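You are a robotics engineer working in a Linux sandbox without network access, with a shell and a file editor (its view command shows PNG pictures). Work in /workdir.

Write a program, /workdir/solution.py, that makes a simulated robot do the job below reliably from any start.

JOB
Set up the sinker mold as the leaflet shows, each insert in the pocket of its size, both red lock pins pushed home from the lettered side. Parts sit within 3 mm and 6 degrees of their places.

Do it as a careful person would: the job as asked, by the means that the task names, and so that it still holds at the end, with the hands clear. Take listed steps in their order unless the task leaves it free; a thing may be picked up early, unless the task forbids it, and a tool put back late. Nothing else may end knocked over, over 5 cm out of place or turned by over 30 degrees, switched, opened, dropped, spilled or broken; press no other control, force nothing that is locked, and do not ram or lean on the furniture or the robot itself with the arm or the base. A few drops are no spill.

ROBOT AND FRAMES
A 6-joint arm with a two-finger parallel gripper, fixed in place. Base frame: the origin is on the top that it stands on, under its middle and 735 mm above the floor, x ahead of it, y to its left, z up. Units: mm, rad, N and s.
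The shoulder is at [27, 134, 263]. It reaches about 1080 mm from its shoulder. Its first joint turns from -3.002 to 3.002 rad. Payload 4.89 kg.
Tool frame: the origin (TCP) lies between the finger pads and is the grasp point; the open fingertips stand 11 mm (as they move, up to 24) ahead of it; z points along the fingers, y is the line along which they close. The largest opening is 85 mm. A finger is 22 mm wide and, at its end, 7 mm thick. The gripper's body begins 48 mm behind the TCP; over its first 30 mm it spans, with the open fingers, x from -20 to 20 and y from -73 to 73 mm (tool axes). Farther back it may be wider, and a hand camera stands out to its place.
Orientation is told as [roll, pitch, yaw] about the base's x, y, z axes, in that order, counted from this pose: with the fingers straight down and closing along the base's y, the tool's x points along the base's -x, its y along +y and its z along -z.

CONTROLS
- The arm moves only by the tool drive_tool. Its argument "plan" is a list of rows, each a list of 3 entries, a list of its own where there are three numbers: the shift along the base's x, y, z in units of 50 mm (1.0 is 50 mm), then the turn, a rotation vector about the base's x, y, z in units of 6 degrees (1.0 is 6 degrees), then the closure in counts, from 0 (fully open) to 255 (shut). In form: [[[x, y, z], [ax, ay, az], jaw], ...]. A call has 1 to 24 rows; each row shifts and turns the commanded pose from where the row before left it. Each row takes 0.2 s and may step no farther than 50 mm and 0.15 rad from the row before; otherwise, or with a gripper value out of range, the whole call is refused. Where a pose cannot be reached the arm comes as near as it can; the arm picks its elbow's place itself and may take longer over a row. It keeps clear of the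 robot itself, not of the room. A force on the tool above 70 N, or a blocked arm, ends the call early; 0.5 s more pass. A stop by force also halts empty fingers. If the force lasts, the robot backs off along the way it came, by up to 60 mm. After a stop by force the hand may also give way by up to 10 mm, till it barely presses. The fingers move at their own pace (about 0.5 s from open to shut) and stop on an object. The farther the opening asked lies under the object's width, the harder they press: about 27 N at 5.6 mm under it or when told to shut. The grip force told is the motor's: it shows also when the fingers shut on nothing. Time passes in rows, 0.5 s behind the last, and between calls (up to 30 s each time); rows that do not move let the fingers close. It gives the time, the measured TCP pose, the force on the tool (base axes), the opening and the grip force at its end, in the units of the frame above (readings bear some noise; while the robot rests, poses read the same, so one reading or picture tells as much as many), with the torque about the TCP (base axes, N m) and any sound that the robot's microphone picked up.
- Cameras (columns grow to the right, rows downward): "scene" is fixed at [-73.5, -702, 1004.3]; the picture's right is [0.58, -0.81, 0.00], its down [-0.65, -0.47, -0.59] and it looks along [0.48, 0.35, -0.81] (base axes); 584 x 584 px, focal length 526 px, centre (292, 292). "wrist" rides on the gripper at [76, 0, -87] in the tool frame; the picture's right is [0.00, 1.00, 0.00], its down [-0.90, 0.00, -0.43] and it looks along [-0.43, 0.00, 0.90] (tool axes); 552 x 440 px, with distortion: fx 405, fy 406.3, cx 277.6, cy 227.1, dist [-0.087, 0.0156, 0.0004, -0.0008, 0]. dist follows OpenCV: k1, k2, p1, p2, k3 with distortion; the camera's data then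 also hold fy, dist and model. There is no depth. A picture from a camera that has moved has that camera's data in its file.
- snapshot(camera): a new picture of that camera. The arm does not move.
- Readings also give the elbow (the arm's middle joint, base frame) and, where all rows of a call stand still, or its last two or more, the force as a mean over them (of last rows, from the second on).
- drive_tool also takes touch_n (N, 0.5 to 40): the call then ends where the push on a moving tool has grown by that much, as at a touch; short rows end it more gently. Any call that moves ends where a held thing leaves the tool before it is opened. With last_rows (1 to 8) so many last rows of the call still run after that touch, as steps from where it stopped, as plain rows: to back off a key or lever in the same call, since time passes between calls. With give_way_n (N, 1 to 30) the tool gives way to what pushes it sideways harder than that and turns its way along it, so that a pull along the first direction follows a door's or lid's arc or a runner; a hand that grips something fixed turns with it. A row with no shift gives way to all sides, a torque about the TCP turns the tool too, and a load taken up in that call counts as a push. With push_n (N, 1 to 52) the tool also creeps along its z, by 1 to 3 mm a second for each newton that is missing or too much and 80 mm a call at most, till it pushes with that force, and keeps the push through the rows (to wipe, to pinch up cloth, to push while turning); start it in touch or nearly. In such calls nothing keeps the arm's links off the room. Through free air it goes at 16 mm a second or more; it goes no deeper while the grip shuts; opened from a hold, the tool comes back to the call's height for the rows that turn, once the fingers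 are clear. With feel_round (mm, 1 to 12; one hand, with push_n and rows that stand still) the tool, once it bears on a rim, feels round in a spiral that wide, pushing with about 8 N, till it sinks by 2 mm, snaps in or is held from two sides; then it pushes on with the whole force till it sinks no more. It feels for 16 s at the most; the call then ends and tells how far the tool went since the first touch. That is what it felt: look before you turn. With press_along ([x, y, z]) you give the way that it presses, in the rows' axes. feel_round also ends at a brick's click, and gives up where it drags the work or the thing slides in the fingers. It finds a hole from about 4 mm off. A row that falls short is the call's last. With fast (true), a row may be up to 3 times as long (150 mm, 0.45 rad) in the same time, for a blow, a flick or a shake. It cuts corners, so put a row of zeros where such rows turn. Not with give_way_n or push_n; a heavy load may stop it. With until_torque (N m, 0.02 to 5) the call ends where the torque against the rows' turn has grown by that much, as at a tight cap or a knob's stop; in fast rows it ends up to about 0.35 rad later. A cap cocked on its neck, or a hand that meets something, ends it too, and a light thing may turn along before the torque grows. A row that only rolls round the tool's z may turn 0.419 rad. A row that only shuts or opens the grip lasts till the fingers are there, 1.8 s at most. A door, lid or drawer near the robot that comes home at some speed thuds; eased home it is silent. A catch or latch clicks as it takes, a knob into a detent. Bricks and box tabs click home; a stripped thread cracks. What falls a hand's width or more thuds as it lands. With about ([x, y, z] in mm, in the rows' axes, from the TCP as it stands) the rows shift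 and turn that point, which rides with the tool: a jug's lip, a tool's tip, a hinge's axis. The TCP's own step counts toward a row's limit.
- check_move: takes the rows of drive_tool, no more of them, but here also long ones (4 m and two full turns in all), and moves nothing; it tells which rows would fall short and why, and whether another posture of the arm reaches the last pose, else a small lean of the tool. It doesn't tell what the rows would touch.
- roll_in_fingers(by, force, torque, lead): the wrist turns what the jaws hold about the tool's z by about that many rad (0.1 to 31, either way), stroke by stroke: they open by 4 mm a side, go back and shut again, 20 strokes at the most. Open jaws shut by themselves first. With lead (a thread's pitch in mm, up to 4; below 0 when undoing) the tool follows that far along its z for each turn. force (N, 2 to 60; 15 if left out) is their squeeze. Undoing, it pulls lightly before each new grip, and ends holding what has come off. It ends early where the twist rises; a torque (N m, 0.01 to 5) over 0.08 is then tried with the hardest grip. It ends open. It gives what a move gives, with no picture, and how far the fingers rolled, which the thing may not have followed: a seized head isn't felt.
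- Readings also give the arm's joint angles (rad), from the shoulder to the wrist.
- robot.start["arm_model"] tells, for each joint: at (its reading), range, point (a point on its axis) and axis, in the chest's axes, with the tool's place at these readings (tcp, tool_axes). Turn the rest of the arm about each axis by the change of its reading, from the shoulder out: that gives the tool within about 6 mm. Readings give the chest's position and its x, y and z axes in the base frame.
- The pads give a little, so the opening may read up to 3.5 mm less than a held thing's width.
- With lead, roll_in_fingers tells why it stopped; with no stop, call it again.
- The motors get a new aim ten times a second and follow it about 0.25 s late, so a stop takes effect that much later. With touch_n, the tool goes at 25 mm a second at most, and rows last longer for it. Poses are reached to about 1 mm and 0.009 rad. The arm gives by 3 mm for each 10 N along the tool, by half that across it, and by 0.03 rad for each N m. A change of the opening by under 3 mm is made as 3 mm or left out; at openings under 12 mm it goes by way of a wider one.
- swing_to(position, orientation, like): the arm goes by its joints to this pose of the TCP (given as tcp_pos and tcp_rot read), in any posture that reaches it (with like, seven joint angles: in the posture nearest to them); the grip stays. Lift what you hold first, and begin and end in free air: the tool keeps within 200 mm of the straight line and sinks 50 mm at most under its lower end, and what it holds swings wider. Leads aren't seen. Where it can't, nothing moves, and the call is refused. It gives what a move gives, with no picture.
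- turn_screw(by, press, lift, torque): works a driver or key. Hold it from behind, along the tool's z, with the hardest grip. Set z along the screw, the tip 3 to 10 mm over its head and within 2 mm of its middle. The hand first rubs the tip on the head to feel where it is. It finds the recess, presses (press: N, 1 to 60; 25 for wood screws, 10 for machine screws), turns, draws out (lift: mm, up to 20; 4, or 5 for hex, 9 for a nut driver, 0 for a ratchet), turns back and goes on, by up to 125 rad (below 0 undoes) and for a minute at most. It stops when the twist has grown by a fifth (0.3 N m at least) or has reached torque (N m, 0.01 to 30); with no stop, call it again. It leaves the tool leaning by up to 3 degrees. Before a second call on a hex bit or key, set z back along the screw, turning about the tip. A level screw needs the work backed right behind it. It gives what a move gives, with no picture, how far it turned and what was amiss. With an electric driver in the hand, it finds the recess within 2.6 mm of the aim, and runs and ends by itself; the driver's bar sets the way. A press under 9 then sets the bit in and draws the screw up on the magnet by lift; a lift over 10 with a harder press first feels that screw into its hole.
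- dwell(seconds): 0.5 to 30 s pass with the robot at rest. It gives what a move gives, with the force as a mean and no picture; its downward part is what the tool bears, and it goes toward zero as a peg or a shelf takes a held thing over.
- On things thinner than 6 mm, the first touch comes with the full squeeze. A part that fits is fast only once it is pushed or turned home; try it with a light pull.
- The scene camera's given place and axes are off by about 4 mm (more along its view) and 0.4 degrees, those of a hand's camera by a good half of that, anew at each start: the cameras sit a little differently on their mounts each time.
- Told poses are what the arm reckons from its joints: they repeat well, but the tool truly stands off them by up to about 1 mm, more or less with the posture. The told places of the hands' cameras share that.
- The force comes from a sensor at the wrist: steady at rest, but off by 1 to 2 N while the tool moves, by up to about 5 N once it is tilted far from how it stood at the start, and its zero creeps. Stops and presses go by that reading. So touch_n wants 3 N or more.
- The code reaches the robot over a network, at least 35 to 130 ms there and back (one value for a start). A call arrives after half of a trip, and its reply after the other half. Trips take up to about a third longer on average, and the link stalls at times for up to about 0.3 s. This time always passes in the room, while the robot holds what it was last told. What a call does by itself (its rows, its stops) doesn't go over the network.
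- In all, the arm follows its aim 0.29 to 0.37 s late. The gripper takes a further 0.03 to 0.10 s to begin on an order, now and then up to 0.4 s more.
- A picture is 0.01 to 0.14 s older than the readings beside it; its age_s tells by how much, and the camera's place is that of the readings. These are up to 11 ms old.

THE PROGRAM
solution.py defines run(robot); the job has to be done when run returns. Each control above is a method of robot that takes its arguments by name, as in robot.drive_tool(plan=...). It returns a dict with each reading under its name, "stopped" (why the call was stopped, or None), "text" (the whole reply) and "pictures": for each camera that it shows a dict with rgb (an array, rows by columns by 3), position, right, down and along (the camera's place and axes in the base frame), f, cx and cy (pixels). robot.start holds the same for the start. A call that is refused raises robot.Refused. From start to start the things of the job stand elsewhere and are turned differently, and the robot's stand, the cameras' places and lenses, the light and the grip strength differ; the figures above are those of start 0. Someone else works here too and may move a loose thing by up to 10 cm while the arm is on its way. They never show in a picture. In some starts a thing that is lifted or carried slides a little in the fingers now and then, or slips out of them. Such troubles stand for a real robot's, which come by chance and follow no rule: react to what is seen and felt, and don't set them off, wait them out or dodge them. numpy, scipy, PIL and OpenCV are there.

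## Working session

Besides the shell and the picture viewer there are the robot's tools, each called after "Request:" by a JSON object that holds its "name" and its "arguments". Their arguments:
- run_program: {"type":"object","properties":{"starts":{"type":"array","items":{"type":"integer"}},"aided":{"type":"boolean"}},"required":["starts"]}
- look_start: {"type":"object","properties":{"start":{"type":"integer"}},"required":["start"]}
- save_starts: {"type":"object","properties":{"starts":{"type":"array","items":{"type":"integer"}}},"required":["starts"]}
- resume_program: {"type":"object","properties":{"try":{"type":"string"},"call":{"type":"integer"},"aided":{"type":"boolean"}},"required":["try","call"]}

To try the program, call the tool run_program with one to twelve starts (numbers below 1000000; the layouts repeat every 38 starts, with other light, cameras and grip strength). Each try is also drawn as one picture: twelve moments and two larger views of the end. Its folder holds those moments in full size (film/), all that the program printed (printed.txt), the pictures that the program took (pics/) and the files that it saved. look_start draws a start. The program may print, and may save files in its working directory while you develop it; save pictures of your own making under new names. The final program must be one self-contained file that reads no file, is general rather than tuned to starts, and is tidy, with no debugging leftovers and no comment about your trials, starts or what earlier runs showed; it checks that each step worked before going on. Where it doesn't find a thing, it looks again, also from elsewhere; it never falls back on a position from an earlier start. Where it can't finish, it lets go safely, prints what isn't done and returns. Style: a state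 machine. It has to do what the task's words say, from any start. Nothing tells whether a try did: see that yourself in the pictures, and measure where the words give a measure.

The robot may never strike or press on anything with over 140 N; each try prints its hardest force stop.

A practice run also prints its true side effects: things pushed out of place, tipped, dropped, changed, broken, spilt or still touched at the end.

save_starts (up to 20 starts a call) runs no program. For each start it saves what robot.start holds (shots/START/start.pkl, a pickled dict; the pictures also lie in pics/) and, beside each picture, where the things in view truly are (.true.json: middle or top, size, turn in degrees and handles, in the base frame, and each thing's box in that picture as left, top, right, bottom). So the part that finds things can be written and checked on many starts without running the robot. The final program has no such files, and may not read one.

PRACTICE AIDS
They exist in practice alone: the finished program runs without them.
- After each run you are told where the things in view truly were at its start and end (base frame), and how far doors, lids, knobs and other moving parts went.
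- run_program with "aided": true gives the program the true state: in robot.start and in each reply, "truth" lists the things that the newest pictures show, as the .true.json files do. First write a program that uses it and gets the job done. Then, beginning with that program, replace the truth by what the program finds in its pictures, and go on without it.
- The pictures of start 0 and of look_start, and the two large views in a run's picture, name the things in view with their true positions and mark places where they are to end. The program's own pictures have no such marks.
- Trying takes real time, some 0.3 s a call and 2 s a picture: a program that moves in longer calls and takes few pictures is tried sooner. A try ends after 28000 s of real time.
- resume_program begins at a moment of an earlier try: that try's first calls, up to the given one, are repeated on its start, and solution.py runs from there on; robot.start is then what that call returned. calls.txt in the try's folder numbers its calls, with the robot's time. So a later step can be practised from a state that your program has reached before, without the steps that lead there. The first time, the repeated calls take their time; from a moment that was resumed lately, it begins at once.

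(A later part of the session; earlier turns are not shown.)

```bash
cd /workdir && wc -l src/*.py && cat src/00_head.py src/10_geometry.py src/20_solids.py src/25_hand.py src/30_kinds.py
```

```text
   17 src/00_head.py
   92 src/10_geometry.py
   60 src/20_solids.py
   31 src/25_hand.py
  134 src/30_kinds.py
  185 src/40_view.py
  157 src/50_find.py
  159 src/60_arm.py
  196 src/70_plan.py
  174 src/75_bench.py
  398 src/80_job.py
 1603 total
"""Sets up the sinker mold: four inserts, the sprue plate, two lock pins, four core pins, the pouring cup.

Every thing is found by its colour and then measured by fitting its edges to the pictures. Each part is
looked at before it is gripped, measured again in the hand, eased into its place and checked there.
Lengths are in mm, forces in N.
"""
import collections
import copy
import functools
import heapq
import itertools
import math

import cv2
import numpy as np
from scipy import ndimage
from scipy.spatial.transform import Rotation


# ---------------------------------------------------------------- geometry

X, Y, Z = np.eye(3)
DOWN = np.diag([-1.0, 1.0, -1.0])


def vec(*values):
    return np.array(values, float)


def unit(v):
    return v / max(np.linalg.norm(v), 1e-9)


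def turn(rotvec):
    return cv2.Rodrigues(np.asarray(rotvec, float))[0]


def rotvec_of(R):
    return Rotation.from_matrix(R).as_rotvec()


def angle(a, b):
    """Angle between two directions, in degrees."""
    return math.degrees(math.acos(np.clip(unit(a) @ unit(b), -1, 1)))


def swing(a, b):
    """Rotation vector of the shortest turn from direction a to direction b."""
    axis = np.cross(a, b)
    if np.linalg.norm(axis) < 1e-6:
        axis = np.cross(a, Y if abs(unit(a)[1]) < 0.9 else X)
    return unit(axis) * math.radians(angle(a, b))


def heading(degrees):
    return vec(math.cos(math.radians(degrees)), math.sin(math.radians(degrees)), 0)


def basis(z, y):
    """The axes with this z, and with y as near to the given one as can be."""
    x = unit(np.cross(y, z))
    return np.c_[x, np.cross(unit(z), x), unit(z)]


class Pose:
    """A rigid frame: origin p and axes R (columns), in its parent's frame."""

    def __init__(self, p=(0, 0, 0), R=np.eye(3)):
        self.p, self.R = np.array(p, float), np.array(R, float)

    @classmethod
    def level(cls, p, degrees):
        return cls(p, turn(Z * math.radians(degrees)))

    @classmethod
    def along(cls, p, axis):
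        return cls(p, turn(swing(Z, axis)))

    x = property(lambda self: self.R[:, 0])
    y = property(lambda self: self.R[:, 1])
    z = property(lambda self: self.R[:, 2])
    yaw = property(lambda self: math.degrees(math.atan2(self.R[1, 0], self.R[0, 0])))

    def __call__(self, points):
        return np.asarray(points, float) @ self.R.T + self.p

    def local(self, points):
        return (np.asarray(points, float) - self.p) @ self.R

    def __matmul__(self, other):
        return Pose(self(other.p), self.R @ other.R)

    def __add__(self, shift):
        return Pose(self.p + shift, self.R)

    def __sub__(self, shift):
        return Pose(self.p - shift, self.R)

    def inverse(self):
        return Pose(-self.p @ self.R, self.R.T)

    def nudged(self, step):
        """Shifted by step[:3] and turned about its origin by step[3:], in the parent's axes."""
        return Pose(self.p + step[:3], turn(step[3:]) @ self.R)


def tool_pose(p, yaw, lean=0.0):
    """The tool at p, its camera facing the heading yaw, its fingers leant forward by lean (degrees)."""
    return Pose(p, turn(Z * math.radians(yaw)) @ turn(-Y * math.radians(lean)) @ DOWN)


def box(x, y, z):
    """A box from its three (low, high) ranges, as (pose, half sizes, round)."""
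    low, high = np.sort(vec(x, y, z), axis=1).T
    return Pose((low + high) / 2), (high - low) / 2, False


def rod(radius, z, x=0.0, y=0.0):
    """A cylinder along z over the range z, as (pose, half sizes, round)."""
    return Pose((x, y, sum(z) / 2)), vec(radius, radius, abs(z[1] - z[0]) / 2), True


def placed(pose, shapes):
    return [(pose @ frame, half, is_round) for frame, half, is_round in shapes]


class Solids:
    """Boxes and cylinders that block the hand and the view."""

    def __init__(self, shapes):
        self.p = np.array([frame.p for frame, _, _ in shapes])
        self.R = np.array([frame.R for frame, _, _ in shapes])
        self.half = np.array([half for _, half, _ in shapes])[:, None]
        self.round = np.array([is_round for _, _, is_round in shapes])

    def local(self, points):
        return (points - self.p[:, None]) @ self.R

    def distance(self, points):
        """Signed distance from each point to the nearest solid."""
        q = self.local(points)
        over = np.abs(q) - self.half
        over[self.round, :, 0] = np.hypot(q[self.round, :, 0], q[self.round, :, 1]) - self.half[self.round, :, 0]
        over[self.round, :, 1] = -1e3
        return (np.linalg.norm(np.maximum(over, 0), axis=2) + np.minimum(over.max(axis=2), 0)).min(axis=0)

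    def clearance(self, balls):
        """The least distance from balls (rows of x, y, z, radius) to the solids."""
        return (self.distance(balls[:, :3]) - balls[:, 3]).min()

    def height(self, point):
        """The height of the highest surface at the point's place on the table."""
        line = vec(*point[:2], 0) + np.outer(np.arange(0.5, 100), Z)
        return line[self.distance(line) < 0, 2].max(initial=-0.5) + 0.5

    def hide(self, points, eye):
        """Which of the points cannot be seen from the eye."""
        q = self.local(points)
        way = self.local(eye[None]) - q + 1e-9
        half = np.maximum(self.half - 1.0, 0.5)
        a, b = (-half - q) / way, (half - q) / way
        enter, leave = np.minimum(a, b), np.maximum(a, b)
        flat, flat_way = q[self.round, :, :2], way[self.round, :, :2]
        speed = (flat_way ** 2).sum(axis=2)
        middle = -(flat * flat_way).sum(axis=2) / speed
        chord = middle ** 2 - ((flat ** 2).sum(axis=2) - half[self.round, :, 0] ** 2) / speed
        chord = np.where(chord > 0, np.sqrt(np.abs(chord)), -1)
        enter[self.round, :, 0], leave[self.round, :, 0] = middle - chord, middle + chord
        return (np.maximum(enter.max(axis=2), 0) < np.minimum(leave.min(axis=2), 1)).any(axis=0)


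# ---------------------------------------------------------------- the hand's shape

def finger_tip(gap):
    """How far the fingertips stand ahead of the TCP at this opening."""
    return math.sqrt(56.8 ** 2 - (gap / 2 - 5.44) ** 2) - 32.6


def finger_shapes(gap):
    """The fingers and their links as boxes in the tool's frame."""
    tip, inner = finger_tip(gap), gap / 2
    shapes = []
    for side in (-1, 1):
        shapes.append(box((-13, 13), (side * (inner - 2), side * (inner + 10)), (tip - 38, tip + 2)))
        shapes.append(box((-9, 9), (side * inner, side * (inner + 18)), (tip - 50, tip - 8)))
        shapes.append(box((-15, 15), (side * (inner + 4), side * (inner + 27)), (tip - 60, tip - 30)))
        shapes.append(box((-20, 20), (side * (inner + 10), side * (50 + 0.6 * inner)), (-70, tip - 42)))
    return shapes


@functools.lru_cache
def hand_balls(gap):
    """The hand with its camera as balls in the tool's frame: rows of x, y, z, radius."""
    tip, inner = finger_tip(gap), gap / 2
    half = [(x, inner + 3.5, tip - 3.5 - 7 * i, 3.5) for x in (-7.5, 0, 7.5) for i in range(5)]
    half += [(x, inner + y, tip - 0.5, 0.5) for x in (-10.5, 10.5) for y in (0.5, 6.5)]
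    half += [(0, inner + 10, tip - 20, 8), (0, inner + 12, tip - 31, 11), (0, inner + 14, tip - 44, 14),
             (0, 28 + 0.6 * inner, (tip - 107) / 2, 18), (0, 44 + 0.22 * inner, -65, 20), (0, 20, -68, 20)]
    body = [(0, 0, -105, 42), (0, 0, -140, 42), (0, 0, -175, 44), (0, 0, -205, 46), (78, 0, -97, 26), (50, 0, -115, 26)]
    return np.vstack([half, vec(*half) * (1, -1, 1, 1), body])


# ---------------------------------------------------------------- the things of the job

def ring(radius, z, x=0.0):
    t = np.linspace(0, 2 * math.pi, 36, endpoint=False)
    return np.c_[x + radius * np.cos(t), radius * np.sin(t), np.full(36, z)]


def patch(x, y, z, count=(7, 3)):
    return vec(*itertools.product(np.linspace(*x, count[0]), np.linspace(*y, count[1]), [z]))


def corners(shape):
    frame, half, _ = shape
    return frame(half * vec(*itertools.product((-1, 1), repeat=3)))


class Kind:
    """A thing's shape in its own frame: solids, convex point clouds for its outline, loops seen from +z.

    A part is gripped across width; from above, the fingertips come down to the height grip.
    sink is how deep it stands in a hole of the kit.
    """

    def __init__(self, name, colour, shapes, clouds, loops=(), width=0.0, grip=0.0, sink=0.0):
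        self.name, self.colour, self.shapes, self.clouds, self.loops = name, colour, shapes, clouds, loops
        self.width, self.grip, self.sink = width, grip, sink
        self.points = np.vstack(clouds)
        self.probes = self.points[::6]
        self.length = self.points[:, 2].max()
        self.middle = Z * self.length / 2


def turned(name, colour, pieces, bores, **more):
    """A turned part, tip at its origin, from pieces (radius, start, end, start's chamfer, end's chamfer)."""
    shapes = [rod(r, (a, b)) for r, a, b, _, _ in pieces]
    clouds = [np.vstack([ring(r - ca, a), ring(r, a + ca), ring(r, b - cb), ring(r - cb, b)])
              for r, a, b, ca, cb in pieces]
    return Kind(name, colour, shapes, clouds, [ring(*bore) for bore in bores], 2 * pieces[-1][0], **more)


def flat(name, colour, half_x, half_y, top, holes, **more):
    """A slab with holes (x, radius) along its middle."""
    slab = box((-half_x, half_x), (-half_y, half_y), (0, top))
    loops = [corners(slab)[[1, 3, 7, 5]]] + [ring(r, top, x) for x, r in holes]
    kind = Kind(name, colour, [slab], [corners(slab)], loops, 2 * half_y, **more)
    kind.probes = patch((-half_x, half_x), (-half_y, half_y), 0, (19, 4))
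    return kind


POCKETS, POSTS, BOARD_TOP = (-60, -20, 20, 60), (-94, 94), 12.0
INSERTS = [turned(f"{size} oz insert", "brass", [(r, 0, 36, 1.2, 0.8)], [(r - 4, 36)], grip=20.5, sink=18)
           for size, r in (("1/4", 10), ("1/2", 12), ("1", 14), ("2", 16))]
LOCK_PIN = turned("lock pin", "red", [(3, 0, 40, 1.2, 0), (8, 40, 58, 1, 1.5)], [], grip=42)
CORE_PIN = turned("core pin", "copper", [(2.5, 0, 36, 1.2, 0), (6.9, 36, 58, 0.7, 2)], [], grip=39, sink=26)
CUP = turned("pouring cup", "copper", [(6, 0, 10, 1, 0), (11.1, 10, 30, 1.2, 0)], [(9.5, 30)], grip=13, sink=10)
PINS = [LOCK_PIN, CORE_PIN]
ALIKE = {"brass": INSERTS, "red": [LOCK_PIN], "copper": [CORE_PIN, CUP]}
PLATE = flat("sprue plate", "steel", 108, 22, 12, [(x, 3) for x in POCKETS] + [(x, 8.5) for x in POSTS] + [(0, 6.5)])

BLOCK = flat("mold block", "slate", 108, 30, 30, [(x, kind.width / 2 + 0.5) for x, kind in zip(POCKETS, INSERTS)])
BLOCK.shapes += [rod(8, (30, 76), x) for x in POSTS]
BLOCK.clouds += [np.vstack([ring(8, 30, x), ring(8, 74, x), ring(6, 76, x)]) for x in POSTS]
BLOCK.loops += [ring(6, 76, x) for x in POSTS]

# The board carries two pin racks, two cradles, two bars and a cup holder.
BOARD = flat("board", "green", 280, 140, BOARD_TOP, [])
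BOARD.shapes += [box((158, 257), (y - 12, y + 12), (12, 42)) for y in (-75, -15)]
BOARD.shapes += [box((x - 9, x + 9), (67, 102), (12, 27)) for x in (-200, 200)]
BOARD.shapes += [box((x - 3, x + 3), (48, 67), (12, 19)) for x in (-200, 200)]
BOARD.shapes += [box((x - 5, x + 5), (55, 115), (12, 22)) for x in (-60, 40)]
BOARD.shapes += [box((-270, -240), (65, 95), (12, 32))]
BLOCK_ON_BOARD = Pose((0, -35, BOARD_TOP))
HOLDERS = {LOCK_PIN: [Pose((x, 106, 27), basis(-Y, X)) for x in (-200, 200)],
           CORE_PIN: [Pose((x, y, 16)) for x in (180, 235) for y in (-75, -15)]}

# The leaflet is a sheet that leans back over its foot; its origin is the middle of the lower edge.
SHEET = Pose((0, 0, 7), turn(X * math.radians(-30)))
SHEET_SHAPES = placed(SHEET, [box((-210, 210), (0, 3), (0, 297))])
LEAFLET = Kind("leaflet", "paper", SHEET_SHAPES + [box((-210, 210), (0, 193), (0, 3)), box((-200, 200), (85, 180), (0, 150))],
               [corners(SHEET_SHAPES[0])], width=3)

TABLE = box((-2000, 2000), (-2000, 2000), (-100, 0))

# The robot's own body, with the margin that it keeps; the shoulder is given in the first joint's frame.
STAND = Solids([box((-120, 166), (-221, 141), (60, 115)), rod(110, (0, 70)), rod(98, (104, 348), 60),
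                rod(40, (104, 1200), -80, -168)])
SHOULDER = Solids(placed(Pose(R=basis(Y, X)), [rod(94, (0, 244))]))


class Thing:
    score = 1.0

    def __init__(self, kind, pose):
        self.kind, self.pose = kind, pose

    middle = property(lambda self: self.pose(self.kind.middle))
    shapes = property(lambda self: placed(self.pose, self.kind.shapes))
    tilt = property(lambda self: angle(self.pose.z, Z))


def shapes_of(things):
    return [shape for thing in things for shape in thing.shapes]


class Step:
    """One part's seat in the block's frame: it enters along -z, for depth mm, with the fingers closing along y.

    base is the thing that it enters; part and base are looked at with the part off the seat by stand_off.
    """

    def __init__(self, kind, name, seat, depth, base, stand_off):
        self.kind, self.name, self.seat, self.depth = kind, name, seat, depth
        self.base, self.stand_off = base, seat.z * depth + stand_off


def leaflet_steps():
    block, plate = Thing(BLOCK, Pose()), Thing(PLATE, Pose((0, 0, 48)))
    beside, before = vec(0, -42, 14), vec(0, -9, 8)
    steps = [Step(kind, kind.name, Pose((x, 0, 12)), 18, block, beside) for kind, x in zip(INSERTS, POCKETS)]
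    steps.append(Step(PLATE, PLATE.name, plate.pose, 28, block, beside))
    for number, x in enumerate(POSTS, 1):
        steps.append(Step(LOCK_PIN, f"lock pin {number}", Pose((x, 18, 64), basis(-Y, X)), 26, block, before))
    for number, x in enumerate(POCKETS, 1):
        steps.append(Step(CORE_PIN, f"core pin {number}", Pose((x, 0, 24)), 36, plate, beside))
    return steps + [Step(CUP, CUP.name, Pose((0, 0, 50)), 10, plate, beside)]


def assembly(steps):
    """The block with the parts of these steps in it, as one kind of thing."""
    parts = [Thing(BLOCK, Pose())] + [Thing(step.kind, step.seat) for step in steps]
    return Kind("mold", BLOCK.colour, shapes_of(parts), [part.pose(cloud) for part in parts for cloud in part.kind.clouds],
                [part.pose(loop) for part in parts for loop in part.kind.loops])
```

```bash
cd /workdir && cat src/40_view.py src/50_find.py
```

```text
# ---------------------------------------------------------------- pictures and edge fitting

def ramp(value, zero, one):
    return np.clip((value - zero) / (one - zero), 0, 1)


def spaced(loop, spacing, start=0.0):
    """Points at even steps round a closed loop."""
    loop = np.vstack([loop, loop[:1]])
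    along = np.r_[0, np.cumsum(np.linalg.norm(np.diff(loop, axis=0), axis=1))]
    steps = np.arange(spacing / 2, max(along[-1], spacing), spacing) + start
    return np.transpose([np.interp(steps, along, column) for column in loop.T])


def colour_masks(rgb):
    """For each colour of the job: how well each pixel matches it, from 0 to 1."""
    red, green, blue = np.log(rgb + 6).transpose(2, 0, 1)
    warm, yellow, light = red - green, green - blue, rgb[..., 1]
    hue = np.degrees(np.arctan2(yellow, warm))
    grey = ramp(np.hypot(warm, yellow), 0.3, 0.16)
    return {"brass": ramp(yellow - 1.1 * warm, 0.33, 0.55) * ramp(warm, 0.04, 0.11),
            "copper": ramp(hue, 55, 43) * ramp(hue, 15, 28) * ramp(warm, 0.12, 0.25),
            "red": ramp(hue, 28, 18) * ramp(warm, 0.3, 0.5),
            "green": ramp(warm, 0.1, 0.02) * ramp(yellow, 0.1, 0.22),
            "slate": grey * ramp(light, 160, 110),
            "steel": grey * ramp(light, 70, 110),
            "paper": grey * ramp(light, 90, 170)}


class View:
    """A picture with its camera. error holds the camera's shift (mm), turn and zoom (hundredths).

    For the hand's camera, mount is the tool's pose in the camera's frame and gap the fingers' opening.
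    """

    def __init__(self, picture, error, mount=None, gap=None):
        self.rgb = cv2.GaussianBlur(np.asarray(picture["rgb"], np.float32), (0, 0), 0.7)
        self.told = Pose(picture["position"], np.c_[picture["right"], picture["down"], picture["along"]])
        self.focal = vec(picture["f"], picture.get("fy", picture["f"]))
        self.centre = vec(picture["cx"], picture["cy"])
        self.dist = np.array(picture.get("dist", np.zeros(5)), float)
        self.error, self.masks, self.least_crossing = error, colour_masks(self.rgb), 0.0
        self.tool = mount and self.told @ mount
        self.hand = placed(self.tool, finger_shapes(gap)) if mount else []
        self.free = np.ones(self.rgb.shape[:2], np.float32)
        for shape in self.hand:
            cv2.fillConvexPoly(self.free, cv2.convexHull(self.project(corners(shape)).astype(np.int32)), 0)

    @property
    def camera(self):
        return self.told @ Pose(self.error[:3], turn(self.error[3:6] / 100))

    def edge_maps(self):
        """For eight directions: how clear an edge with that normal lies at or next to each pixel."""
        across, down = (cv2.Sobel(self.rgb, cv2.CV_32F, dx, 1 - dx, scale=0.19) for dx in (1, 0))
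        maps = [np.linalg.norm(across * math.cos(a) + down * math.sin(a), axis=2) for a in np.arange(8) * math.pi / 8]
        light = 25 + self.rgb.max(axis=2)
        return np.array([cv2.GaussianBlur(ramp((maps[i] - maps[i - 4]) / light, 0.015, 0.1), (0, 0), 1.0)
                         for i in range(8)])

    def ends_only(self):
        """The same view, blind to edges that run up and down the picture."""
        view = copy.copy(self)
        view.least_crossing = 0.5
        return view

    def project(self, points):
        q = self.camera.local(points)
        depth = np.maximum(q[:, 2], 1.0)
        x, y = np.clip(q[:, 0] / depth, -1.5, 1.5), np.clip(q[:, 1] / depth, -1.5, 1.5)
        k1, k2, p1, p2, k3 = self.dist
        rr = x * x + y * y
        grow = 1 + rr * (k1 + rr * (k2 + rr * k3))
        bent = np.c_[x * grow + 2 * p1 * x * y + p2 * (rr + 2 * x * x), y * grow + p1 * (rr + 2 * y * y) + 2 * p2 * x * y]
        return bent * self.focal * (1 + self.error[6] / 100) + self.centre

    def on_level(self, pixel, z):
        """The point at height z that a pixel shows."""
        plain = (np.asarray(pixel, float) - self.centre) / self.focal / (1 + self.error[6] / 100)
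        camera = self.camera
        ray = camera.R @ np.r_[cv2.undistortPoints(plain[None, None], np.eye(3), self.dist).ravel(), 1]
        return camera.p + ray * (z - camera.p[2]) / min(ray[2], -1e-3)

    def sees(self, points, shapes=(), border=4):
        pixels = self.project(points)
        seen = ((pixels > border) & (pixels < vec(*self.rgb.shape[1::-1]) - 1 - border)).all(axis=1)
        shapes = list(shapes) + self.hand
        if shapes and seen.any():
            seen[seen] = ~Solids(shapes).hide(points[seen], self.camera.p)
        return seen

    def sample(self, pixels, picture=None):
        pixels = pixels.astype(np.float32)
        return cv2.remap(self.rgb if picture is None else picture, pixels[..., 0], pixels[..., 1], cv2.INTER_LINEAR)

    def outline(self, thing, others):
        """Points on the thing's visible edges, the edges' normals in the picture, and which are silhouette."""
        loops = [thing.pose(cloud) for cloud in thing.kind.clouds]
        loops = [cloud[cv2.convexHull(self.project(cloud).astype(np.float32), returnPoints=False).ravel()]
                 for cloud in loops]
        if angle(thing.pose.z, self.camera.p - thing.pose(Z * thing.kind.length)) < 80:
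            loops += [thing.pose(loop) for loop in thing.kind.loops]
        spacing = max(1.2, np.ptp(thing.kind.points) / 80)
        points, ahead = (np.vstack([spaced(loop, spacing, start) for loop in loops]) for start in (0, 0.2))
        rim = np.arange(len(points)) < sum(len(spaced(loop, spacing)) for loop in loops[:len(thing.kind.clouds)])
        way = self.project(ahead) - self.project(points)
        normals = way[:, ::-1] * (1, -1) / (np.linalg.norm(way, axis=1, keepdims=True) + 1e-9)
        seen = self.sees(points, list(others) + thing.shapes) & (np.abs(normals[:, 1]) >= self.least_crossing)
        return points[seen], normals[seen], rim[seen]

    def edges(self, pixels, normals, reach):
        """Along each normal: the offset of the clearest edge within reach, and how clear it is (0 to 1)."""
        steps = np.arange(-round(reach) - 1.5, round(reach) + 1.6, 0.5)
        line, aside = pixels[:, None] + normals[:, None] * steps[:, None], normals[:, None, ::-1] * (0.75, -0.75)
        left, right = self.sample(line + aside), self.sample(line - aside)
        colours = (left + right) / 2
        change = np.linalg.norm(colours[:, 3:] - colours[:, :-3], axis=2)
        askew = np.linalg.norm(left - right, axis=2)[:, 2:-3]
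        light = 25 + 0.5 * (colours[:, 4:-1] + colours[:, 1:-4]).max(axis=2)
        steps = steps[1:-4] + 0.75
        before, here, after = change[:, :-2], change[:, 1:-1], change[:, 2:]
        merit = np.where((here >= before) & (here >= after), (here - 1.5 * askew) / light, 0) / (1 + (steps / reach) ** 2)
        rows, best = np.arange(len(pixels)), merit.argmax(axis=1)
        before, here, after = before[rows, best], here[rows, best], after[rows, best]
        between = np.clip(0.25 * (before - after) / np.minimum(before - 2 * here + after, -1e-6), -0.5, 0.5)
        return steps[best] + between, ramp(merit[rows, best], 0.005, 0.05)


def support(thing, views, others=()):
    """The share of the thing's visible edges that the pictures bear out, and the number of points tested."""
    marks = [np.zeros(0)]
    for view in views:
        points, normals, rim = view.outline(thing, others)
        if len(points):
            offset, clear = view.edges(view.project(points), normals, 2)
            slopes = np.c_[normals, rim]
            weighted = slopes.T * clear / (1 + offset ** 2)
            shift = np.linalg.solve(weighted @ slopes + 4 * np.eye(3), weighted @ offset).clip((-2, -2, -0.6), (2, 2, 0.6))
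            marks.append(clear * np.exp(-(offset - slopes @ shift) ** 2 / 1.5))
    marks = np.concatenate(marks)
    return marks.sum() / max(len(marks), 20), len(marks)


def fit(thing, views, slack, others=(), axes=np.eye(3), reaches=(8, 5, 3, 2, 2), calibrate=False):
    """The thing moved till its edges lie on those of the pictures.

    slack tells how far it may well be off, along (mm) and about (degrees) the given axes.
    Light makes a silhouette look a little thin or thick, so that much is not taken for distance.
    With calibrate, the error of the views' camera is fitted too.
    """
    slack = np.r_[slack[:3], np.radians(slack[3:]), 0.5, [2, 2, 4, 0.5, 0.5, 0.5, 0.1] if calibrate else []]
    total = np.r_[np.zeros(7), views[0].error if calibrate else []]
    for reach in reaches:
        slopes, offsets, weights = [np.zeros((0, len(slack)))], [[]], [[]]
        for view in views:
            points, normals, rim = view.outline(thing, others)
            if not len(points):
                continue
            pixels = view.project(points)
            offset, clear = view.edges(pixels, normals, reach)
            slope = np.transpose([((view.project(points + 0.1 * axis) - pixels) * normals).sum(axis=1) / 0.1
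                                  for axis in axes.T])
            columns = [slope, np.cross((points - thing.middle) @ axes, slope), rim[:, None]]
            for i in range(7 * calibrate):
                view.error[i] += 0.05
                columns.append(((view.project(points) - pixels) * normals).sum(axis=1, keepdims=True) / 0.05)
                view.error[i] -= 0.05
            slopes.append(np.hstack(columns))
            offsets.append(offset)
            weights.append(clear)
        slopes, offsets, weights = np.vstack(slopes), np.concatenate(offsets), np.concatenate(weights)
        step = np.zeros(len(slack))
        for scale in (reach, reach / 2, reach / 4, reach / 4):
            weighted = slopes.T * (0.5 * weights / (1 + ((offsets - slopes @ step) / scale) ** 2))
            step = np.linalg.solve(weighted @ slopes + np.diag(slack ** -2.0), weighted @ offsets - total / slack ** 2)
        step[6] = 0
        total += step
        R = turn(axes @ step[3:6]) @ thing.pose.R
        thing = Thing(thing.kind, Pose(thing.middle + axes @ step[:3] - R @ thing.kind.middle, R))
        if calibrate:
            views[0].error += step[7:]
    return thing


# ---------------------------------------------------------------- finding things

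def border(half_x, half_y, z):
    return np.vstack([patch((-half_x, half_x), (-half_y, half_y), z, (9, 2)),
                      patch((-half_x, half_x), (-half_y / 2, half_y / 2), z, (2, 3))])


def slab_pattern(kind, margin):
    """Where a flat thing's colour should show, and where it should not: (points, colour, weight)."""
    x, y, z = kind.shapes[0][1]
    return [(border(x - margin, y - margin, 2 * z), kind.colour, 1), (border(x + margin, y + margin, 2 * z), kind.colour, -1)]


FACE = SHEET @ Pose((0, 0, 148), turn(X * math.pi / 2))
LEAFLET_PATTERN = [(FACE(border(204, 142, 0)), "paper", 1), (FACE(border(218, 156, 0)), "paper", -1)]
BOARD_PATTERN = slab_pattern(BOARD, 12) + [(patch((-230, 130), (-110, 120), BOARD_TOP), "green", 1),
                                           (patch((-80, 80), (-55, -15), 42), "slate", 0.3),
                                           (patch((-80, 60), (75, 95), 34), "steel", 0.3),
                                           (patch((-150, 150), (220, 290), 110), "paper", 0.5)]


def scan(views, pattern, around, span):
    """The level pose within span (x, y, degrees) of around where the pattern matches best, and how well."""
    def match(guesses):
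        total = np.zeros(len(guesses))
        c, s = np.cos(np.radians(guesses[:, 2:])), np.sin(np.radians(guesses[:, 2:]))
        for points, colour, weight in pattern:
            x, y, z = points.T
            moved = around(np.dstack([guesses[:, :1] + c * x - s * y, guesses[:, 1:2] + s * x + c * y, z + 0 * c]))
            shown, count = 0, 0
            for view in views:
                pixels = view.project(moved.reshape(-1, 3)).reshape(len(guesses), -1, 2)
                free = view.sample(pixels, view.free)
                shown, count = shown + free * view.sample(pixels, view.masks[colour]), count + free
            total += weight * np.where(count > 0.5, shown / np.maximum(count, 0.5), 0.35).mean(axis=1)
        return total

    dice = np.random.default_rng(0)
    guesses = dice.uniform(-1, 1, (5000, 3)) * span
    for spread in (0.12, 0.08, 0.05, 0.03, 0.015, 0.008):
        best = guesses[np.argsort(-match(guesses))[:40]]
        guesses = np.vstack([best, np.repeat(best, 20, axis=0) + dice.normal(0, spread, (800, 3)) * span])
    scores = match(guesses)
    x, y, yaw = guesses[scores.argmax()]
    return around @ Pose.level((x, y, 0), yaw), scores.max()


def head_of(kind):
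    """The middle of a turned part's coloured piece, and half of that piece's length."""
    frame, half, _ = kind.shapes[-1]
    return frame.p, half[2]


def colour_contrast(thing, view, shifts=np.zeros((1, 2))):
    """How much more of a turned part's colour shows just inside its head's outline than just outside."""
    hull = cv2.convexHull(view.project(thing.pose(thing.kind.clouds[-1])).astype(np.float32))[:, 0]
    rim = spaced(hull, cv2.arcLength(hull, True) / 32)
    middle, shares = rim.mean(axis=0), []
    for scale in (0.8, 1.2):
        pixels = middle + scale * (rim - middle) + shifts[:, None]
        free = view.sample(pixels, view.free)
        shares.append((view.sample(pixels, view.masks[thing.kind.colour]) * free).sum(axis=1) / (free.sum(axis=1) + 1))
    return shares[0] - shares[1]


def spots(view, kind, known):
    """Pixels where the kind's colour gathers, outside the known parts, the strongest first."""
    size = kind.width * view.focal[0] / max(view.camera.p[2] - 25, 100)
    mask = view.masks[kind.colour] * view.free
    for thing in known:
        cv2.fillConvexPoly(mask, cv2.convexHull(view.project(thing.pose(thing.kind.points)).astype(np.int32)), 0)
    mask = cv2.GaussianBlur(mask, (0, 0), size / 3) - 0.5 * cv2.GaussianBlur(mask, (0, 0), size * 1.5)
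    rows, columns = np.nonzero((mask == ndimage.maximum_filter(mask, int(size))) & (mask > 0.16))
    return np.c_[columns, rows][np.argsort(-mask[rows, columns])]


def resting_guesses(view, pixel, kinds, ground):
    """The best matching ways in which a part of these kinds may stand or lie at a pixel."""
    shifts = vec(*itertools.product(range(-7, 8), repeat=2)) * view.focal[0] * 1.6 / view.camera.p[2]
    levels = {ground.height(view.on_level(pixel, z) + shift) for z in (20, 45) for shift in ring(6, 0)[::9]}
    guesses = []
    for kind, level in itertools.product(kinds, levels):
        middle, half = head_of(kind)
        ways = [(-Z, half)] + [(heading(a), kind.width / 2) for a in range(0, 360, 15)]
        if kind not in PINS:
            ways.append((Z, middle[2]))
        if level > 40 and kind.sink:
            ways.append((Z, middle[2] - kind.sink))
        for axis, height in ways:
            def part_at(spot):
                return Thing(kind, Pose.along(view.on_level(spot, level + height) - axis * middle[2], axis))

            thing = part_at(pixel)
            points, normals, _ = view.outline(thing, ())
            if len(points) < 25:
                continue
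            pixels = np.round(view.project(points) + shifts[:, None]).astype(int)
            pixels = np.clip(pixels, 0, np.array(view.rgb.shape[1::-1]) - 1)
            bins = np.round(np.arctan2(normals[:, 1], normals[:, 0]) * 8 / math.pi).astype(int) % 8
            scores = view.edge_maps[bins, pixels[..., 1], pixels[..., 0]].mean(axis=1)
            scores += 0.5 * colour_contrast(thing, view, shifts)
            guesses.append((scores.max(), part_at(pixel + shifts[scores.argmax()])))
    guesses.sort(key=lambda guess: -guess[0])
    return [thing for kind, standing in itertools.product(kinds, (True, False))
            for thing in [thing for score, thing in guesses if thing.kind is kind and score > 0.7 * guesses[0][0]
                          and standing == (abs(thing.pose.z[2]) > 0.5)][:4]]


RESTING, LEANING, LEVEL = (6, 6, 0.1, 0.7, 0.7, 15), (6, 6, 5, 15, 15, 15), (8, 8, 0.2, 0.1, 0.1, 3)


class Sighting(Thing):
    """A part as the pictures show it: score (0 to 1) tells how surely, evidence ranks rival readings."""

    def __init__(self, thing, views, others, doubt=0.0):
        super().__init__(thing.kind, thing.pose)
        share, count = support(thing, views, others)
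        contrast = max(colour_contrast(thing, view)[0] for view in views)
        buried = bool(others) and Solids(others).distance(self.pose(head_of(self.kind)[0])[None])[0] < -3
        self.score = share * ramp(count, 10, 50) * ramp(contrast, 0.0, 0.25) - doubt - buried
        self.evidence = (self.score + 0.4 * contrast - 0.55) * math.sqrt(count)


def identify(favoured, views, others, guesses=()):
    """The best guess once fitted. Other guesses than the favoured, and leaning ones, have to fit clearly better."""
    resting = [Sighting(fit(thing, views, RESTING, others, reaches=(5, 3, 2)), views, others, 0.04 * (thing not in favoured))
               for thing in [*favoured, *guesses]]
    resting.sort(key=lambda seen: -seen.evidence)
    leaning = [Sighting(fit(seen, views, LEANING, others, reaches=(6, 6, 4, 3, 2)), views, others, 0.1)
               for seen in resting[:5] if len(views) > 1]
    return max(resting + leaning, key=lambda seen: seen.evidence, default=None)


def search(views, kinds, ground, others, known, expected):
    """Sightings of all turned parts of these kinds that the views show beside the known ones."""
    def showing(point):
        return [view for view in views if view.sees(point[None], border=0)[0]]

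    found = [identify([thing], showing(thing.middle), others) for thing in expected if showing(thing.middle)]
    for view in views:
        for pixel in spots(view, kinds[0], known + [seen for seen in found if seen.score > 0.65])[:8]:
            near = showing(view.on_level(pixel, 25)) or [view]
            found += filter(None, [identify(resting_guesses(view, pixel, kinds, ground), near, others)])
    kept = []
    for seen in sorted(found, key=lambda sighting: -sighting.evidence):
        head = seen.pose(head_of(seen.kind)[0])[None]
        if seen.score > 0.4 and all(Solids(other.shapes).distance(head)[0] > 4 for other in known + kept):
            kept.append(seen)
    return kept


def find_flat(kind, views, around, span, others=()):
    """The block or the plate, level, within span of the pose around."""
    pose, _ = scan(views, slab_pattern(kind, 5), around, span)
    return Sighting(fit(Thing(kind, pose), views, LEVEL, others, reaches=(12, 8, 5, 3, 2)), views, others)
```

```bash
cd /workdir && cat src/60_arm.py src/70_plan.py
```

```text
# ---------------------------------------------------------------- the arm

class Dropped(Exception):
    """What the hand held is gone."""


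class Blocked(Exception):
    """The arm did not get where it was sent."""


class Kinematics:
    """Joint angles for a pose of the tool, in the posture with the elbow up."""

    def __init__(self, start):
        model, chest = start["arm_model"], vec(*start["chest position"])
        point, axis = np.array(model["point"]) + chest, np.array(model["axis"])
        in_plane = point - np.outer(point @ axis[1], axis[1])
        self.origin, self.offset = point[0], (point[5] - point[0]) @ axis[1]
        self.upper, self.fore = np.linalg.norm(in_plane[3] - in_plane[1]), np.linalg.norm(in_plane[4] - in_plane[3])
        self.wrist = abs((point[6] - point[5]) @ axis[5])
        self.hand = np.linalg.norm(np.cross(model["tcp"] + chest - point[5], axis[5]))
        self.low, self.high = np.array(model["range"])[[0, 1, 3, 4, 5, 6]].T + [[0.05], [-0.05]]
        self.low[[0, 1, 2, 4]], self.high[[2, 4]] = (-1.83, -0.9, 0.35, 0.45), (2.69, 2.69)

    def solve(self, tool):
        """The six angles, and the wrist and forearm as balls."""
        centre = tool.p - self.hand * tool.z
        x, y, _ = centre - self.origin
        first = math.atan2(y, x) - math.asin(min(1.0, self.offset / math.hypot(x, y)))
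        out, side = heading(math.degrees(first)), heading(math.degrees(first) + 90)
        back = unit(np.cross(side, tool.z))
        knuckle = centre + self.wrist * back
        far, high = (knuckle - self.origin) @ out, (knuckle - self.origin)[2]
        elbow = math.acos(np.clip((far ** 2 + high ** 2 - self.upper ** 2 - self.fore ** 2) / (2 * self.upper * self.fore), -1, 1))
        shoulder = math.atan2(far, high) - math.atan2(self.fore * math.sin(elbow), self.upper + self.fore * math.cos(elbow))
        angles = vec(first, shoulder, elbow, shoulder + elbow - math.atan2(back[2], -back @ out),
                     math.radians(angle(tool.z, side)), math.atan2(np.cross(back, tool.x) @ tool.z, back @ tool.x))
        end, forearm = knuckle - 127 * side, out * math.sin(shoulder + elbow) + Z * math.cos(shoulder + elbow)
        balls = [centre, knuckle, knuckle - 64 * side, end, end - 80 * forearm, end - 160 * forearm]
        return angles, np.c_[balls, [58, 58, 46, 58, 46, 46]]

    def leeway(self, angles, balls):
        """About how far the arm is from a joint's end, and the balls from the robot's body."""
        turned_balls = np.c_[Pose.level(self.origin, math.degrees(angles[0])).local(balls[:, :3]), balls[:, 3]]
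        return min(300 * np.minimum(angles - self.low, self.high - angles).min(),
                   STAND.clearance(balls), SHOULDER.clearance(turned_balls[:-4]))

    def split(self, tool):
        """Position, tilt and yaw; the yaw is unwrapped so that it moves on with the last joint."""
        tilt = swing(-Z, tool.z)
        yaw = math.radians(Pose(R=turn(-tilt) @ tool.R @ DOWN).yaw)
        angles = self.solve(tool)[0]
        return np.r_[tool.p, tilt, yaw + math.tau * round((angles[0] - angles[5] - yaw) / math.tau)]

    def between(self, start, goal, step):
        """Poses from start (left out) to goal, at most step mm and one row's turn apart."""
        a, b = self.split(start), self.split(goal)
        count = math.ceil(max(np.linalg.norm((b - a)[:3]) / step, (np.linalg.norm((b - a)[3:6]) + abs(b - a)[6]) / 0.145, 0.1))
        return [Pose(v[:3], turn(v[3:6]) @ turn(Z * v[6]) @ DOWN) for v in np.linspace(a, b, count + 1)[1:]]


class Arm:
    """Sends rows to the robot and keeps track of the commanded pose (aim) and the measured one (tool)."""

    def __init__(self, robot):
        self.robot, self.joints = robot, Kinematics(robot.start)
        self.read(robot.start)
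        self.aim, self.jaw, self.held, self.way_back = self.tool, 0, None, None

    def read(self, reply):
        self.tool = Pose(reply["tcp_pos"], Rotation.from_euler("xyz", reply["tcp_rot"]).as_matrix() @ DOWN)
        self.gap, self.force = reply["finger_gap"], vec(*reply.get("mean force", reply["ft_force"]))
        self.reply = reply  # DEV

    def follow(self, poses, **options):
        """Runs one row for each pose. False if a touch, a force or the arm's reach ended it early."""
        for first in range(0, len(poses), 24):
            rows, aims = [], [self.aim]
            for pose in poses[first:first + 24]:
                step = np.r_[np.round(pose.p - aims[-1].p, 1), np.round(rotvec_of(pose.R @ aims[-1].R.T), 3)]
                aims.append(aims[-1].nudged(step))
                rows.append([list(step[:3] / 50), list(step[3:] / math.radians(6)), self.jaw])
            reply = self.robot.drive_tool(plan=rows, **options)
            self.read(reply)
            off = np.r_[self.tool.p - aims[-1].p, rotvec_of(self.tool.R @ aims[-1].R.T)]
            arrived = not reply["stopped"] and np.linalg.norm(off[:3]) < 5 and np.linalg.norm(off[3:]) < 0.05
            if not arrived and "touch_n" not in options: dev("not arrived", off, reply["text"][:300])  # DEV
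            if arrived:
                self.aim = aims[-1].nudged(0.25 * off)
            elif reply["stopped"] and "touch_n" in options:
                way = unit(aims[-1].p - aims[-2].p)
                self.aim = aims[-1] + way * (off[:3] @ way)
            else:
                nearest = np.argmin([np.linalg.norm(aim.p - self.tool.p) for aim in aims])
                self.aim, self.way_back = self.tool, aims[max(nearest - 2, 0)]
            if self.held and self.gap < self.held - 5:
                dev("dropped", self.gap, reply["stopped"])  # DEV
                self.held = None
                raise Dropped
            if not arrived:
                return False
        return True

    def line(self, goal, step=48.0, **options):
        return self.follow(self.joints.between(self.aim, goal, step), **options)

    def through(self, legs):
        """Moves freely through (pose, step) legs and comes to rest."""
        poses = [self.aim]
        for goal, step in legs:
            if np.linalg.norm(goal.p - poses[-1].p) > 0.3 or np.linalg.norm(rotvec_of(goal.R @ poses[-1].R.T)) > 0.003:
                poses += self.joints.between(poses[-1], goal, step) + [goal]
        if not self.follow(poses[1:]):
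            raise Blocked

    def retreat(self):
        """Goes a little way back along the last move that fell short."""
        goal, self.way_back = self.way_back, None
        if goal:
            self.line(goal, 15)

    def rest(self, rows=3):
        self.follow([self.aim] * rows)

    def set_opening(self, gap):
        """Takes effect with the next rows."""
        self.jaw, self.held = int(np.clip(round((85.2 - gap) * 3), 0, 255)), None

    def open(self, gap):
        self.set_opening(gap)
        self.rest(1)

    def close_on(self, width):
        """Shuts the fingers; True if they then hold something of that width."""
        self.open(0)
        if -2.6 < self.gap - width < 1.5:
            self.held = width
        return bool(self.held)

    def push_in(self, way, depth):
        """Eases the tool on by depth, slowly at both ends and giving way sideways. Returns how far it fell short."""
        stations = np.r_[np.arange(0.8, 8, 0.8), np.arange(10, depth - 3, 3), np.arange(depth - 3, depth + 3.1)]
        self.rest()
        line, start, zero, gone = self.aim, self.tool.p, self.force, 0.0
        for push in (3.5, 6, 7, 8, 9, 10):
            free = self.follow([line + way * station for station in stations[stations > gone + 0.5]], touch_n=push)
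            before, gone = gone, (self.tool.p - start) @ way
            dev("push", free, gone, depth, self.force - zero)  # DEV
            stuck = gone < before + 0.5 and (push > 8 or not 7 < gone < depth - 2)
            if free or stuck or gone > depth - 0.7:
                break
            self.rest()
            sideways = self.force - zero - way * ((self.force - zero) @ way)
            dev("sideways", sideways, line.local(self.tool.p))  # DEV
            if np.linalg.norm(sideways) > 0.8:
                line = line + unit(sideways) * min(np.linalg.norm(sideways) / 4, 1)
        return depth - gone


# ---------------------------------------------------------------- planning grips, places and routes

OUT_OF_REACH = -1000.0


class Load(Thing):
    """A part in the tool's frame, held across its axis or by its two ends."""

    by_ends = property(lambda self: abs(self.pose.z[1]) > 0.7)
    width = property(lambda self: self.kind.length if self.by_ends else self.kind.width)

    @classmethod
    def gripped(cls, thing, tool):
        """The part once the pads have centred it and squared it up."""
        axis = tool.R.T @ thing.pose.z
        R = basis(axis * Y, X) if abs(axis[1]) > 0.7 else basis(axis * (1, 0, 1), Y)
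        pinched = thing.kind.middle if abs(axis[1]) > 0.7 else thing.pose.local(tool(Z * 14)) * Z
        return cls(thing.kind, Pose(tool.local(thing.pose(pinched)) * (1, 0, 1) - R @ pinched, R))


class Grip:
    """A way to take a part."""

    def __init__(self, thing, tool, cost):
        self.tool, self.cost, self.load, self.opening = tool, cost, Load.gripped(thing, tool), None
        self.hover = tool + Z * max(42, 92 - tool.p[2])


def plate_grips(thing):
    pose, tip = thing.pose, finger_tip(PLATE.width)
    for sign, x, height in itertools.product((1, -1), range(-36, 37, 6), (-5, 2)):
        yield Grip(thing, Pose(pose((x, 0, height + tip)), basis(-pose.z, sign * pose.y)), abs(x) * 0.7 + height)


def end_grips(thing):
    """Grips on the two ends of a part that lies along something, the hand set off and leant away from it."""
    axis, kind = thing.pose.z, thing.kind
    for sign, aside, lean in itertools.product((1, -1), (0, 4, -4, 7, -7), (0, 20, -20, 35, -35)):
        R = turn(axis * math.radians(lean)) @ basis(-basis(axis, Z)[:, 1], sign * axis)
        dip = min(kind.width / 2 - 2, 8) - abs(lean) / 5
        tool = Pose(thing.middle + R @ (aside, 0, dip - finger_tip(kind.length)), R)
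        yield Grip(thing, tool, 25 + abs(aside) + abs(lean) / 5)


def turned_grips(thing, board_yaw):
    """Grips across a turned part. pitch is the angle between the fingers and its axis, 0 from the head's end."""
    kind, axis, tip = thing.kind, thing.pose.z, finger_tip(thing.kind.width)
    head = head_of(kind)[0][2]
    if 40 < thing.tilt < 140:
        sides, pitches = [Z], {45: 0, 60: 2, 70: 8, 90: 18} if kind is LOCK_PIN else {30: 3, 45: 0, 60: 5, 90: 0, 135: 0}
        yield from end_grips(thing)
    else:
        sides, pitches = [heading(board_yaw + a) for a in range(0, 360, 15)], {0: 0, 30: 0, 45: 0, 110: 0, 135: 0}
    for side, pitch, sign in itertools.product(sides, pitches, (1, -1)):
        side, sin, cos = basis(axis, side)[:, 1], math.sin(math.radians(pitch)), math.cos(math.radians(pitch))
        R = basis(-cos * axis - sin * side, sign * np.cross(axis, side))
        lean = angle(R[:, 2], -Z)
        if lean > 63:
            continue
        if pitch == 0:
            yield Grip(thing, Pose(thing.pose(Z * (kind.grip + tip)), R), 0)
            continue
        # The pad's leading corner goes past the axis by dip, level with the place along.
        corner = R[:, 2] * tip - R[:, 0] * np.sign(R[:, 0] @ side) * 11 * min(abs(90 - pitch) / 40, 1)
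        if pitch < 90:
            along = max(head, (38 if kind in PINS else 5) + 22 * sin)
        else:
            along = head + 5 * (kind is LOCK_PIN) if pitch == 90 else kind.length - 2 - 22 * sin
        for dip in {min(kind.width / 2 - 2, 11), 11}:
            tool = Pose(thing.pose(Z * along) - dip * side - corner, R)
            yield Grip(thing, tool, pitches[pitch] + 0.1 * lean + 11 - dip)


def resting_poses(kind, board, lying):
    """Poses in which a part may be set down on the board, with the fingers closing along their y."""
    if kind is PLATE:
        return [board @ Pose.level((-10, 85, 22), yaw) for yaw in (0, 180)]
    lie = Pose((0, -head_of(kind)[0][2], kind.width / 2), basis(Y, X))
    ways = [lie, lie @ Pose.level((0, 0, 0), 180)] if lying else [Pose()]
    places = itertools.product(range(-240, 141, 38), range(-110, 111, 37), range(0, 360, 45), ways)
    return [board @ Pose.level((x, y, BOARD_TOP), yaw) @ way for x, y, yaw, way in places]


def cheapest_first(options, extra_cost):
    """Yields (cost, item) options in the order of cost plus extra_cost(item), leaving out those where that is None."""
    heap = [(cost, False, number, item) for number, (cost, item) in enumerate(options)]
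    heapq.heapify(heap)
    while heap:
        cost, complete, number, item = heapq.heappop(heap)
        if complete:
            yield item
        elif (extra := extra_cost(item)) is not None:
            heapq.heappush(heap, (cost + extra, True, number, item))


class Planner:
    """Judges poses of the tool among a set of obstacles."""

    def __init__(self, arm, shapes, leeway=0.0):
        self.arm, self.joints, self.leeway = arm, arm.joints, leeway
        self.shapes, self.solids = shapes, Solids(shapes + [TABLE])

    def room(self, tool, gap, load=None):
        """The least free room round load, hand and wrist at a pose; OUT_OF_REACH if the arm cannot take it."""
        (angles, wrist), hand = self.joints.solve(tool), hand_balls(round(gap, 1))
        probes = (tool @ load.pose)(load.kind.probes) if load else np.zeros((0, 3))
        balls = np.vstack([np.c_[probes, np.zeros(len(probes))], np.c_[tool(hand[:, :3]), hand[:, 3]], wrist])
        return self.solids.clearance(balls) if self.joints.leeway(angles, balls) > self.leeway else OUT_OF_REACH

    def effort(self, tool):
        """A small cost for turning the wrist far and for nearing its singular pose."""
        here, there = self.joints.solve(self.arm.aim)[0], self.joints.solve(tool)[0]
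        return abs(there[5] - here[5]) + 3 * (there[4] - math.pi / 2) ** 2

    def descent_cost(self, tool, gap, least=1.0):
        """The cost of coming straight down to a pose, higher in a tight place; None if it cannot be done."""
        if self.room(tool, gap) < least:
            return None
        room = min(self.room(tool + Z * height, gap) for height in (7, 18, 35, 60))
        return None if room < least else 2 * max(8 - room, 0) + self.effort(tool)

    def grip_cost(self, grip):
        """Also picks the grip's opening: a narrow one where a wide one has no room."""
        for extra, cost in ((16, 0), (8, 6)):
            tight = self.descent_cost(grip.tool, grip.load.width + extra)
            if tight is not None and self.room(grip.tool, grip.load.width) > 1:
                grip.opening = grip.load.width + extra
                return cost + tight
        return None

    def seating(self, load, block, step):
        """The tool's pose that has the load home, its tip in the camera's view; None if this hold allows none."""
        def cost(tool):
            tight = self.descent_cost(tool, load.width + 8, least=0)
            return tight if tight is None else tight + 5 * (block.local(tool.p)[0] * (tool.x @ block.x) < -30)

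        tools = [block @ step.seat @ Pose.level((0, 0, 0), spin) @ load.pose.inverse() for spin in (0, 180)]
        options = [(0, tool) for tool in tools if (load.kind is PLATE or load.pose.p[0] > -12) and angle(tool.z, -Z) < 56]
        return None if load.by_ends else next(cheapest_first(options, cost), None)

    def rests(self, load, board, lying):
        """Poses of the tool that rest the load on a free place of the board, the best first."""
        def cost(tool):
            middle = (tool @ load.pose)(load.kind.middle)
            free = self.solids.distance(np.c_[ring(22, 0)[::4, :2] + middle[:2], np.full(9, 38)]).min()
            if load.kind is not PLATE and free < 18 or self.room(tool + Z * 4, load.width, load) < 2:
                return None
            tight = self.descent_cost(tool, load.width + 16)
            return tight if tight is None else tight + 26 - min(free, 26)

        tools = [pose @ load.pose.inverse() for pose in resting_poses(load.kind, board, lying)]
        options = [(np.linalg.norm(tool.p - board((-60, -60, 0))) / 40 + 20 * drop, tool + Z * drop)
                   for tool in tools if angle(tool.z, -Z) < 65 for drop in ((0, 6) if lying else (0,))]
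        return cheapest_first(options, cost)

    def hop(self, start, goal, gap, load):
        """The stops of a move up, across and down, no higher than need be; None if there is no such way."""
        def at(height):
            return [Pose(np.r_[stop.p[:2], height], stop.R) for stop in (start, goal)]

        low = max(start.p[2], goal.p[2])
        if np.linalg.norm((goal.p - start.p)[:2]) < 12 and np.linalg.norm(rotvec_of(goal.R @ start.R.T)) < 0.2:
            return at(low) + [goal]
        for height in np.arange(low, 640, 12):
            above_start, above_goal = at(height)
            if all(self.room(pose, gap, load) > 11 for pose in self.joints.between(above_goal, above_start, 14)):
                upright = self.joints.between(start, above_start, 25) + self.joints.between(goal, above_goal, 25)
                reached = all(self.room(pose, gap) > OUT_OF_REACH for pose in upright)
                return [above_start, above_goal, goal] if reached else None
        return None

    def route(self, goal, gap, load, hub):
        """Hops to the goal, by way of the hub if it cannot be done at once; None if there is no way."""
        airspace = Planner(self.arm, self.shapes + [(TABLE[0] + Z * 44, *TABLE[1:])], leeway=-6)
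        start = self.arm.aim
        for between in ([], [hub], [Pose(hub.p, start.R), hub], [hub, Pose(hub.p, goal.R)],
                        [Pose(hub.p, start.R), hub, Pose(hub.p, goal.R)]):
            stops = [start] + between + [goal]
            hops = list(itertools.takewhile(bool, (airspace.hop(a, b, gap, load) for a, b in zip(stops, stops[1:]))))
            if len(hops) > len(between):
                return hops
        return None

    def viewpoints(self, point, height, yaws, gap, load=None, back=0.0):
        """Poses from which the camera sees a point, the TCP height above it and back short of it; the best first."""
        def cost(tool):
            hidden = self.solids.hide(np.r_[point[:2], 50 + point[2] / 2][None], tool((76, 0, -87)))[0]
            return 30 * hidden if self.room(tool, gap, load) > 14 else None

        options = []
        for (rank, yaw), lean, more in itertools.product(enumerate(yaws), (0, 18, -18, 36), (0, 45, 110)):
            tool = tool_pose(point, yaw, lean)
            options.append((2 * rank + 0.25 * abs(lean) + 0.08 * more, tool + tool.x * back - tool.z * (height + more)))
        return cheapest_first(options, cost)
```

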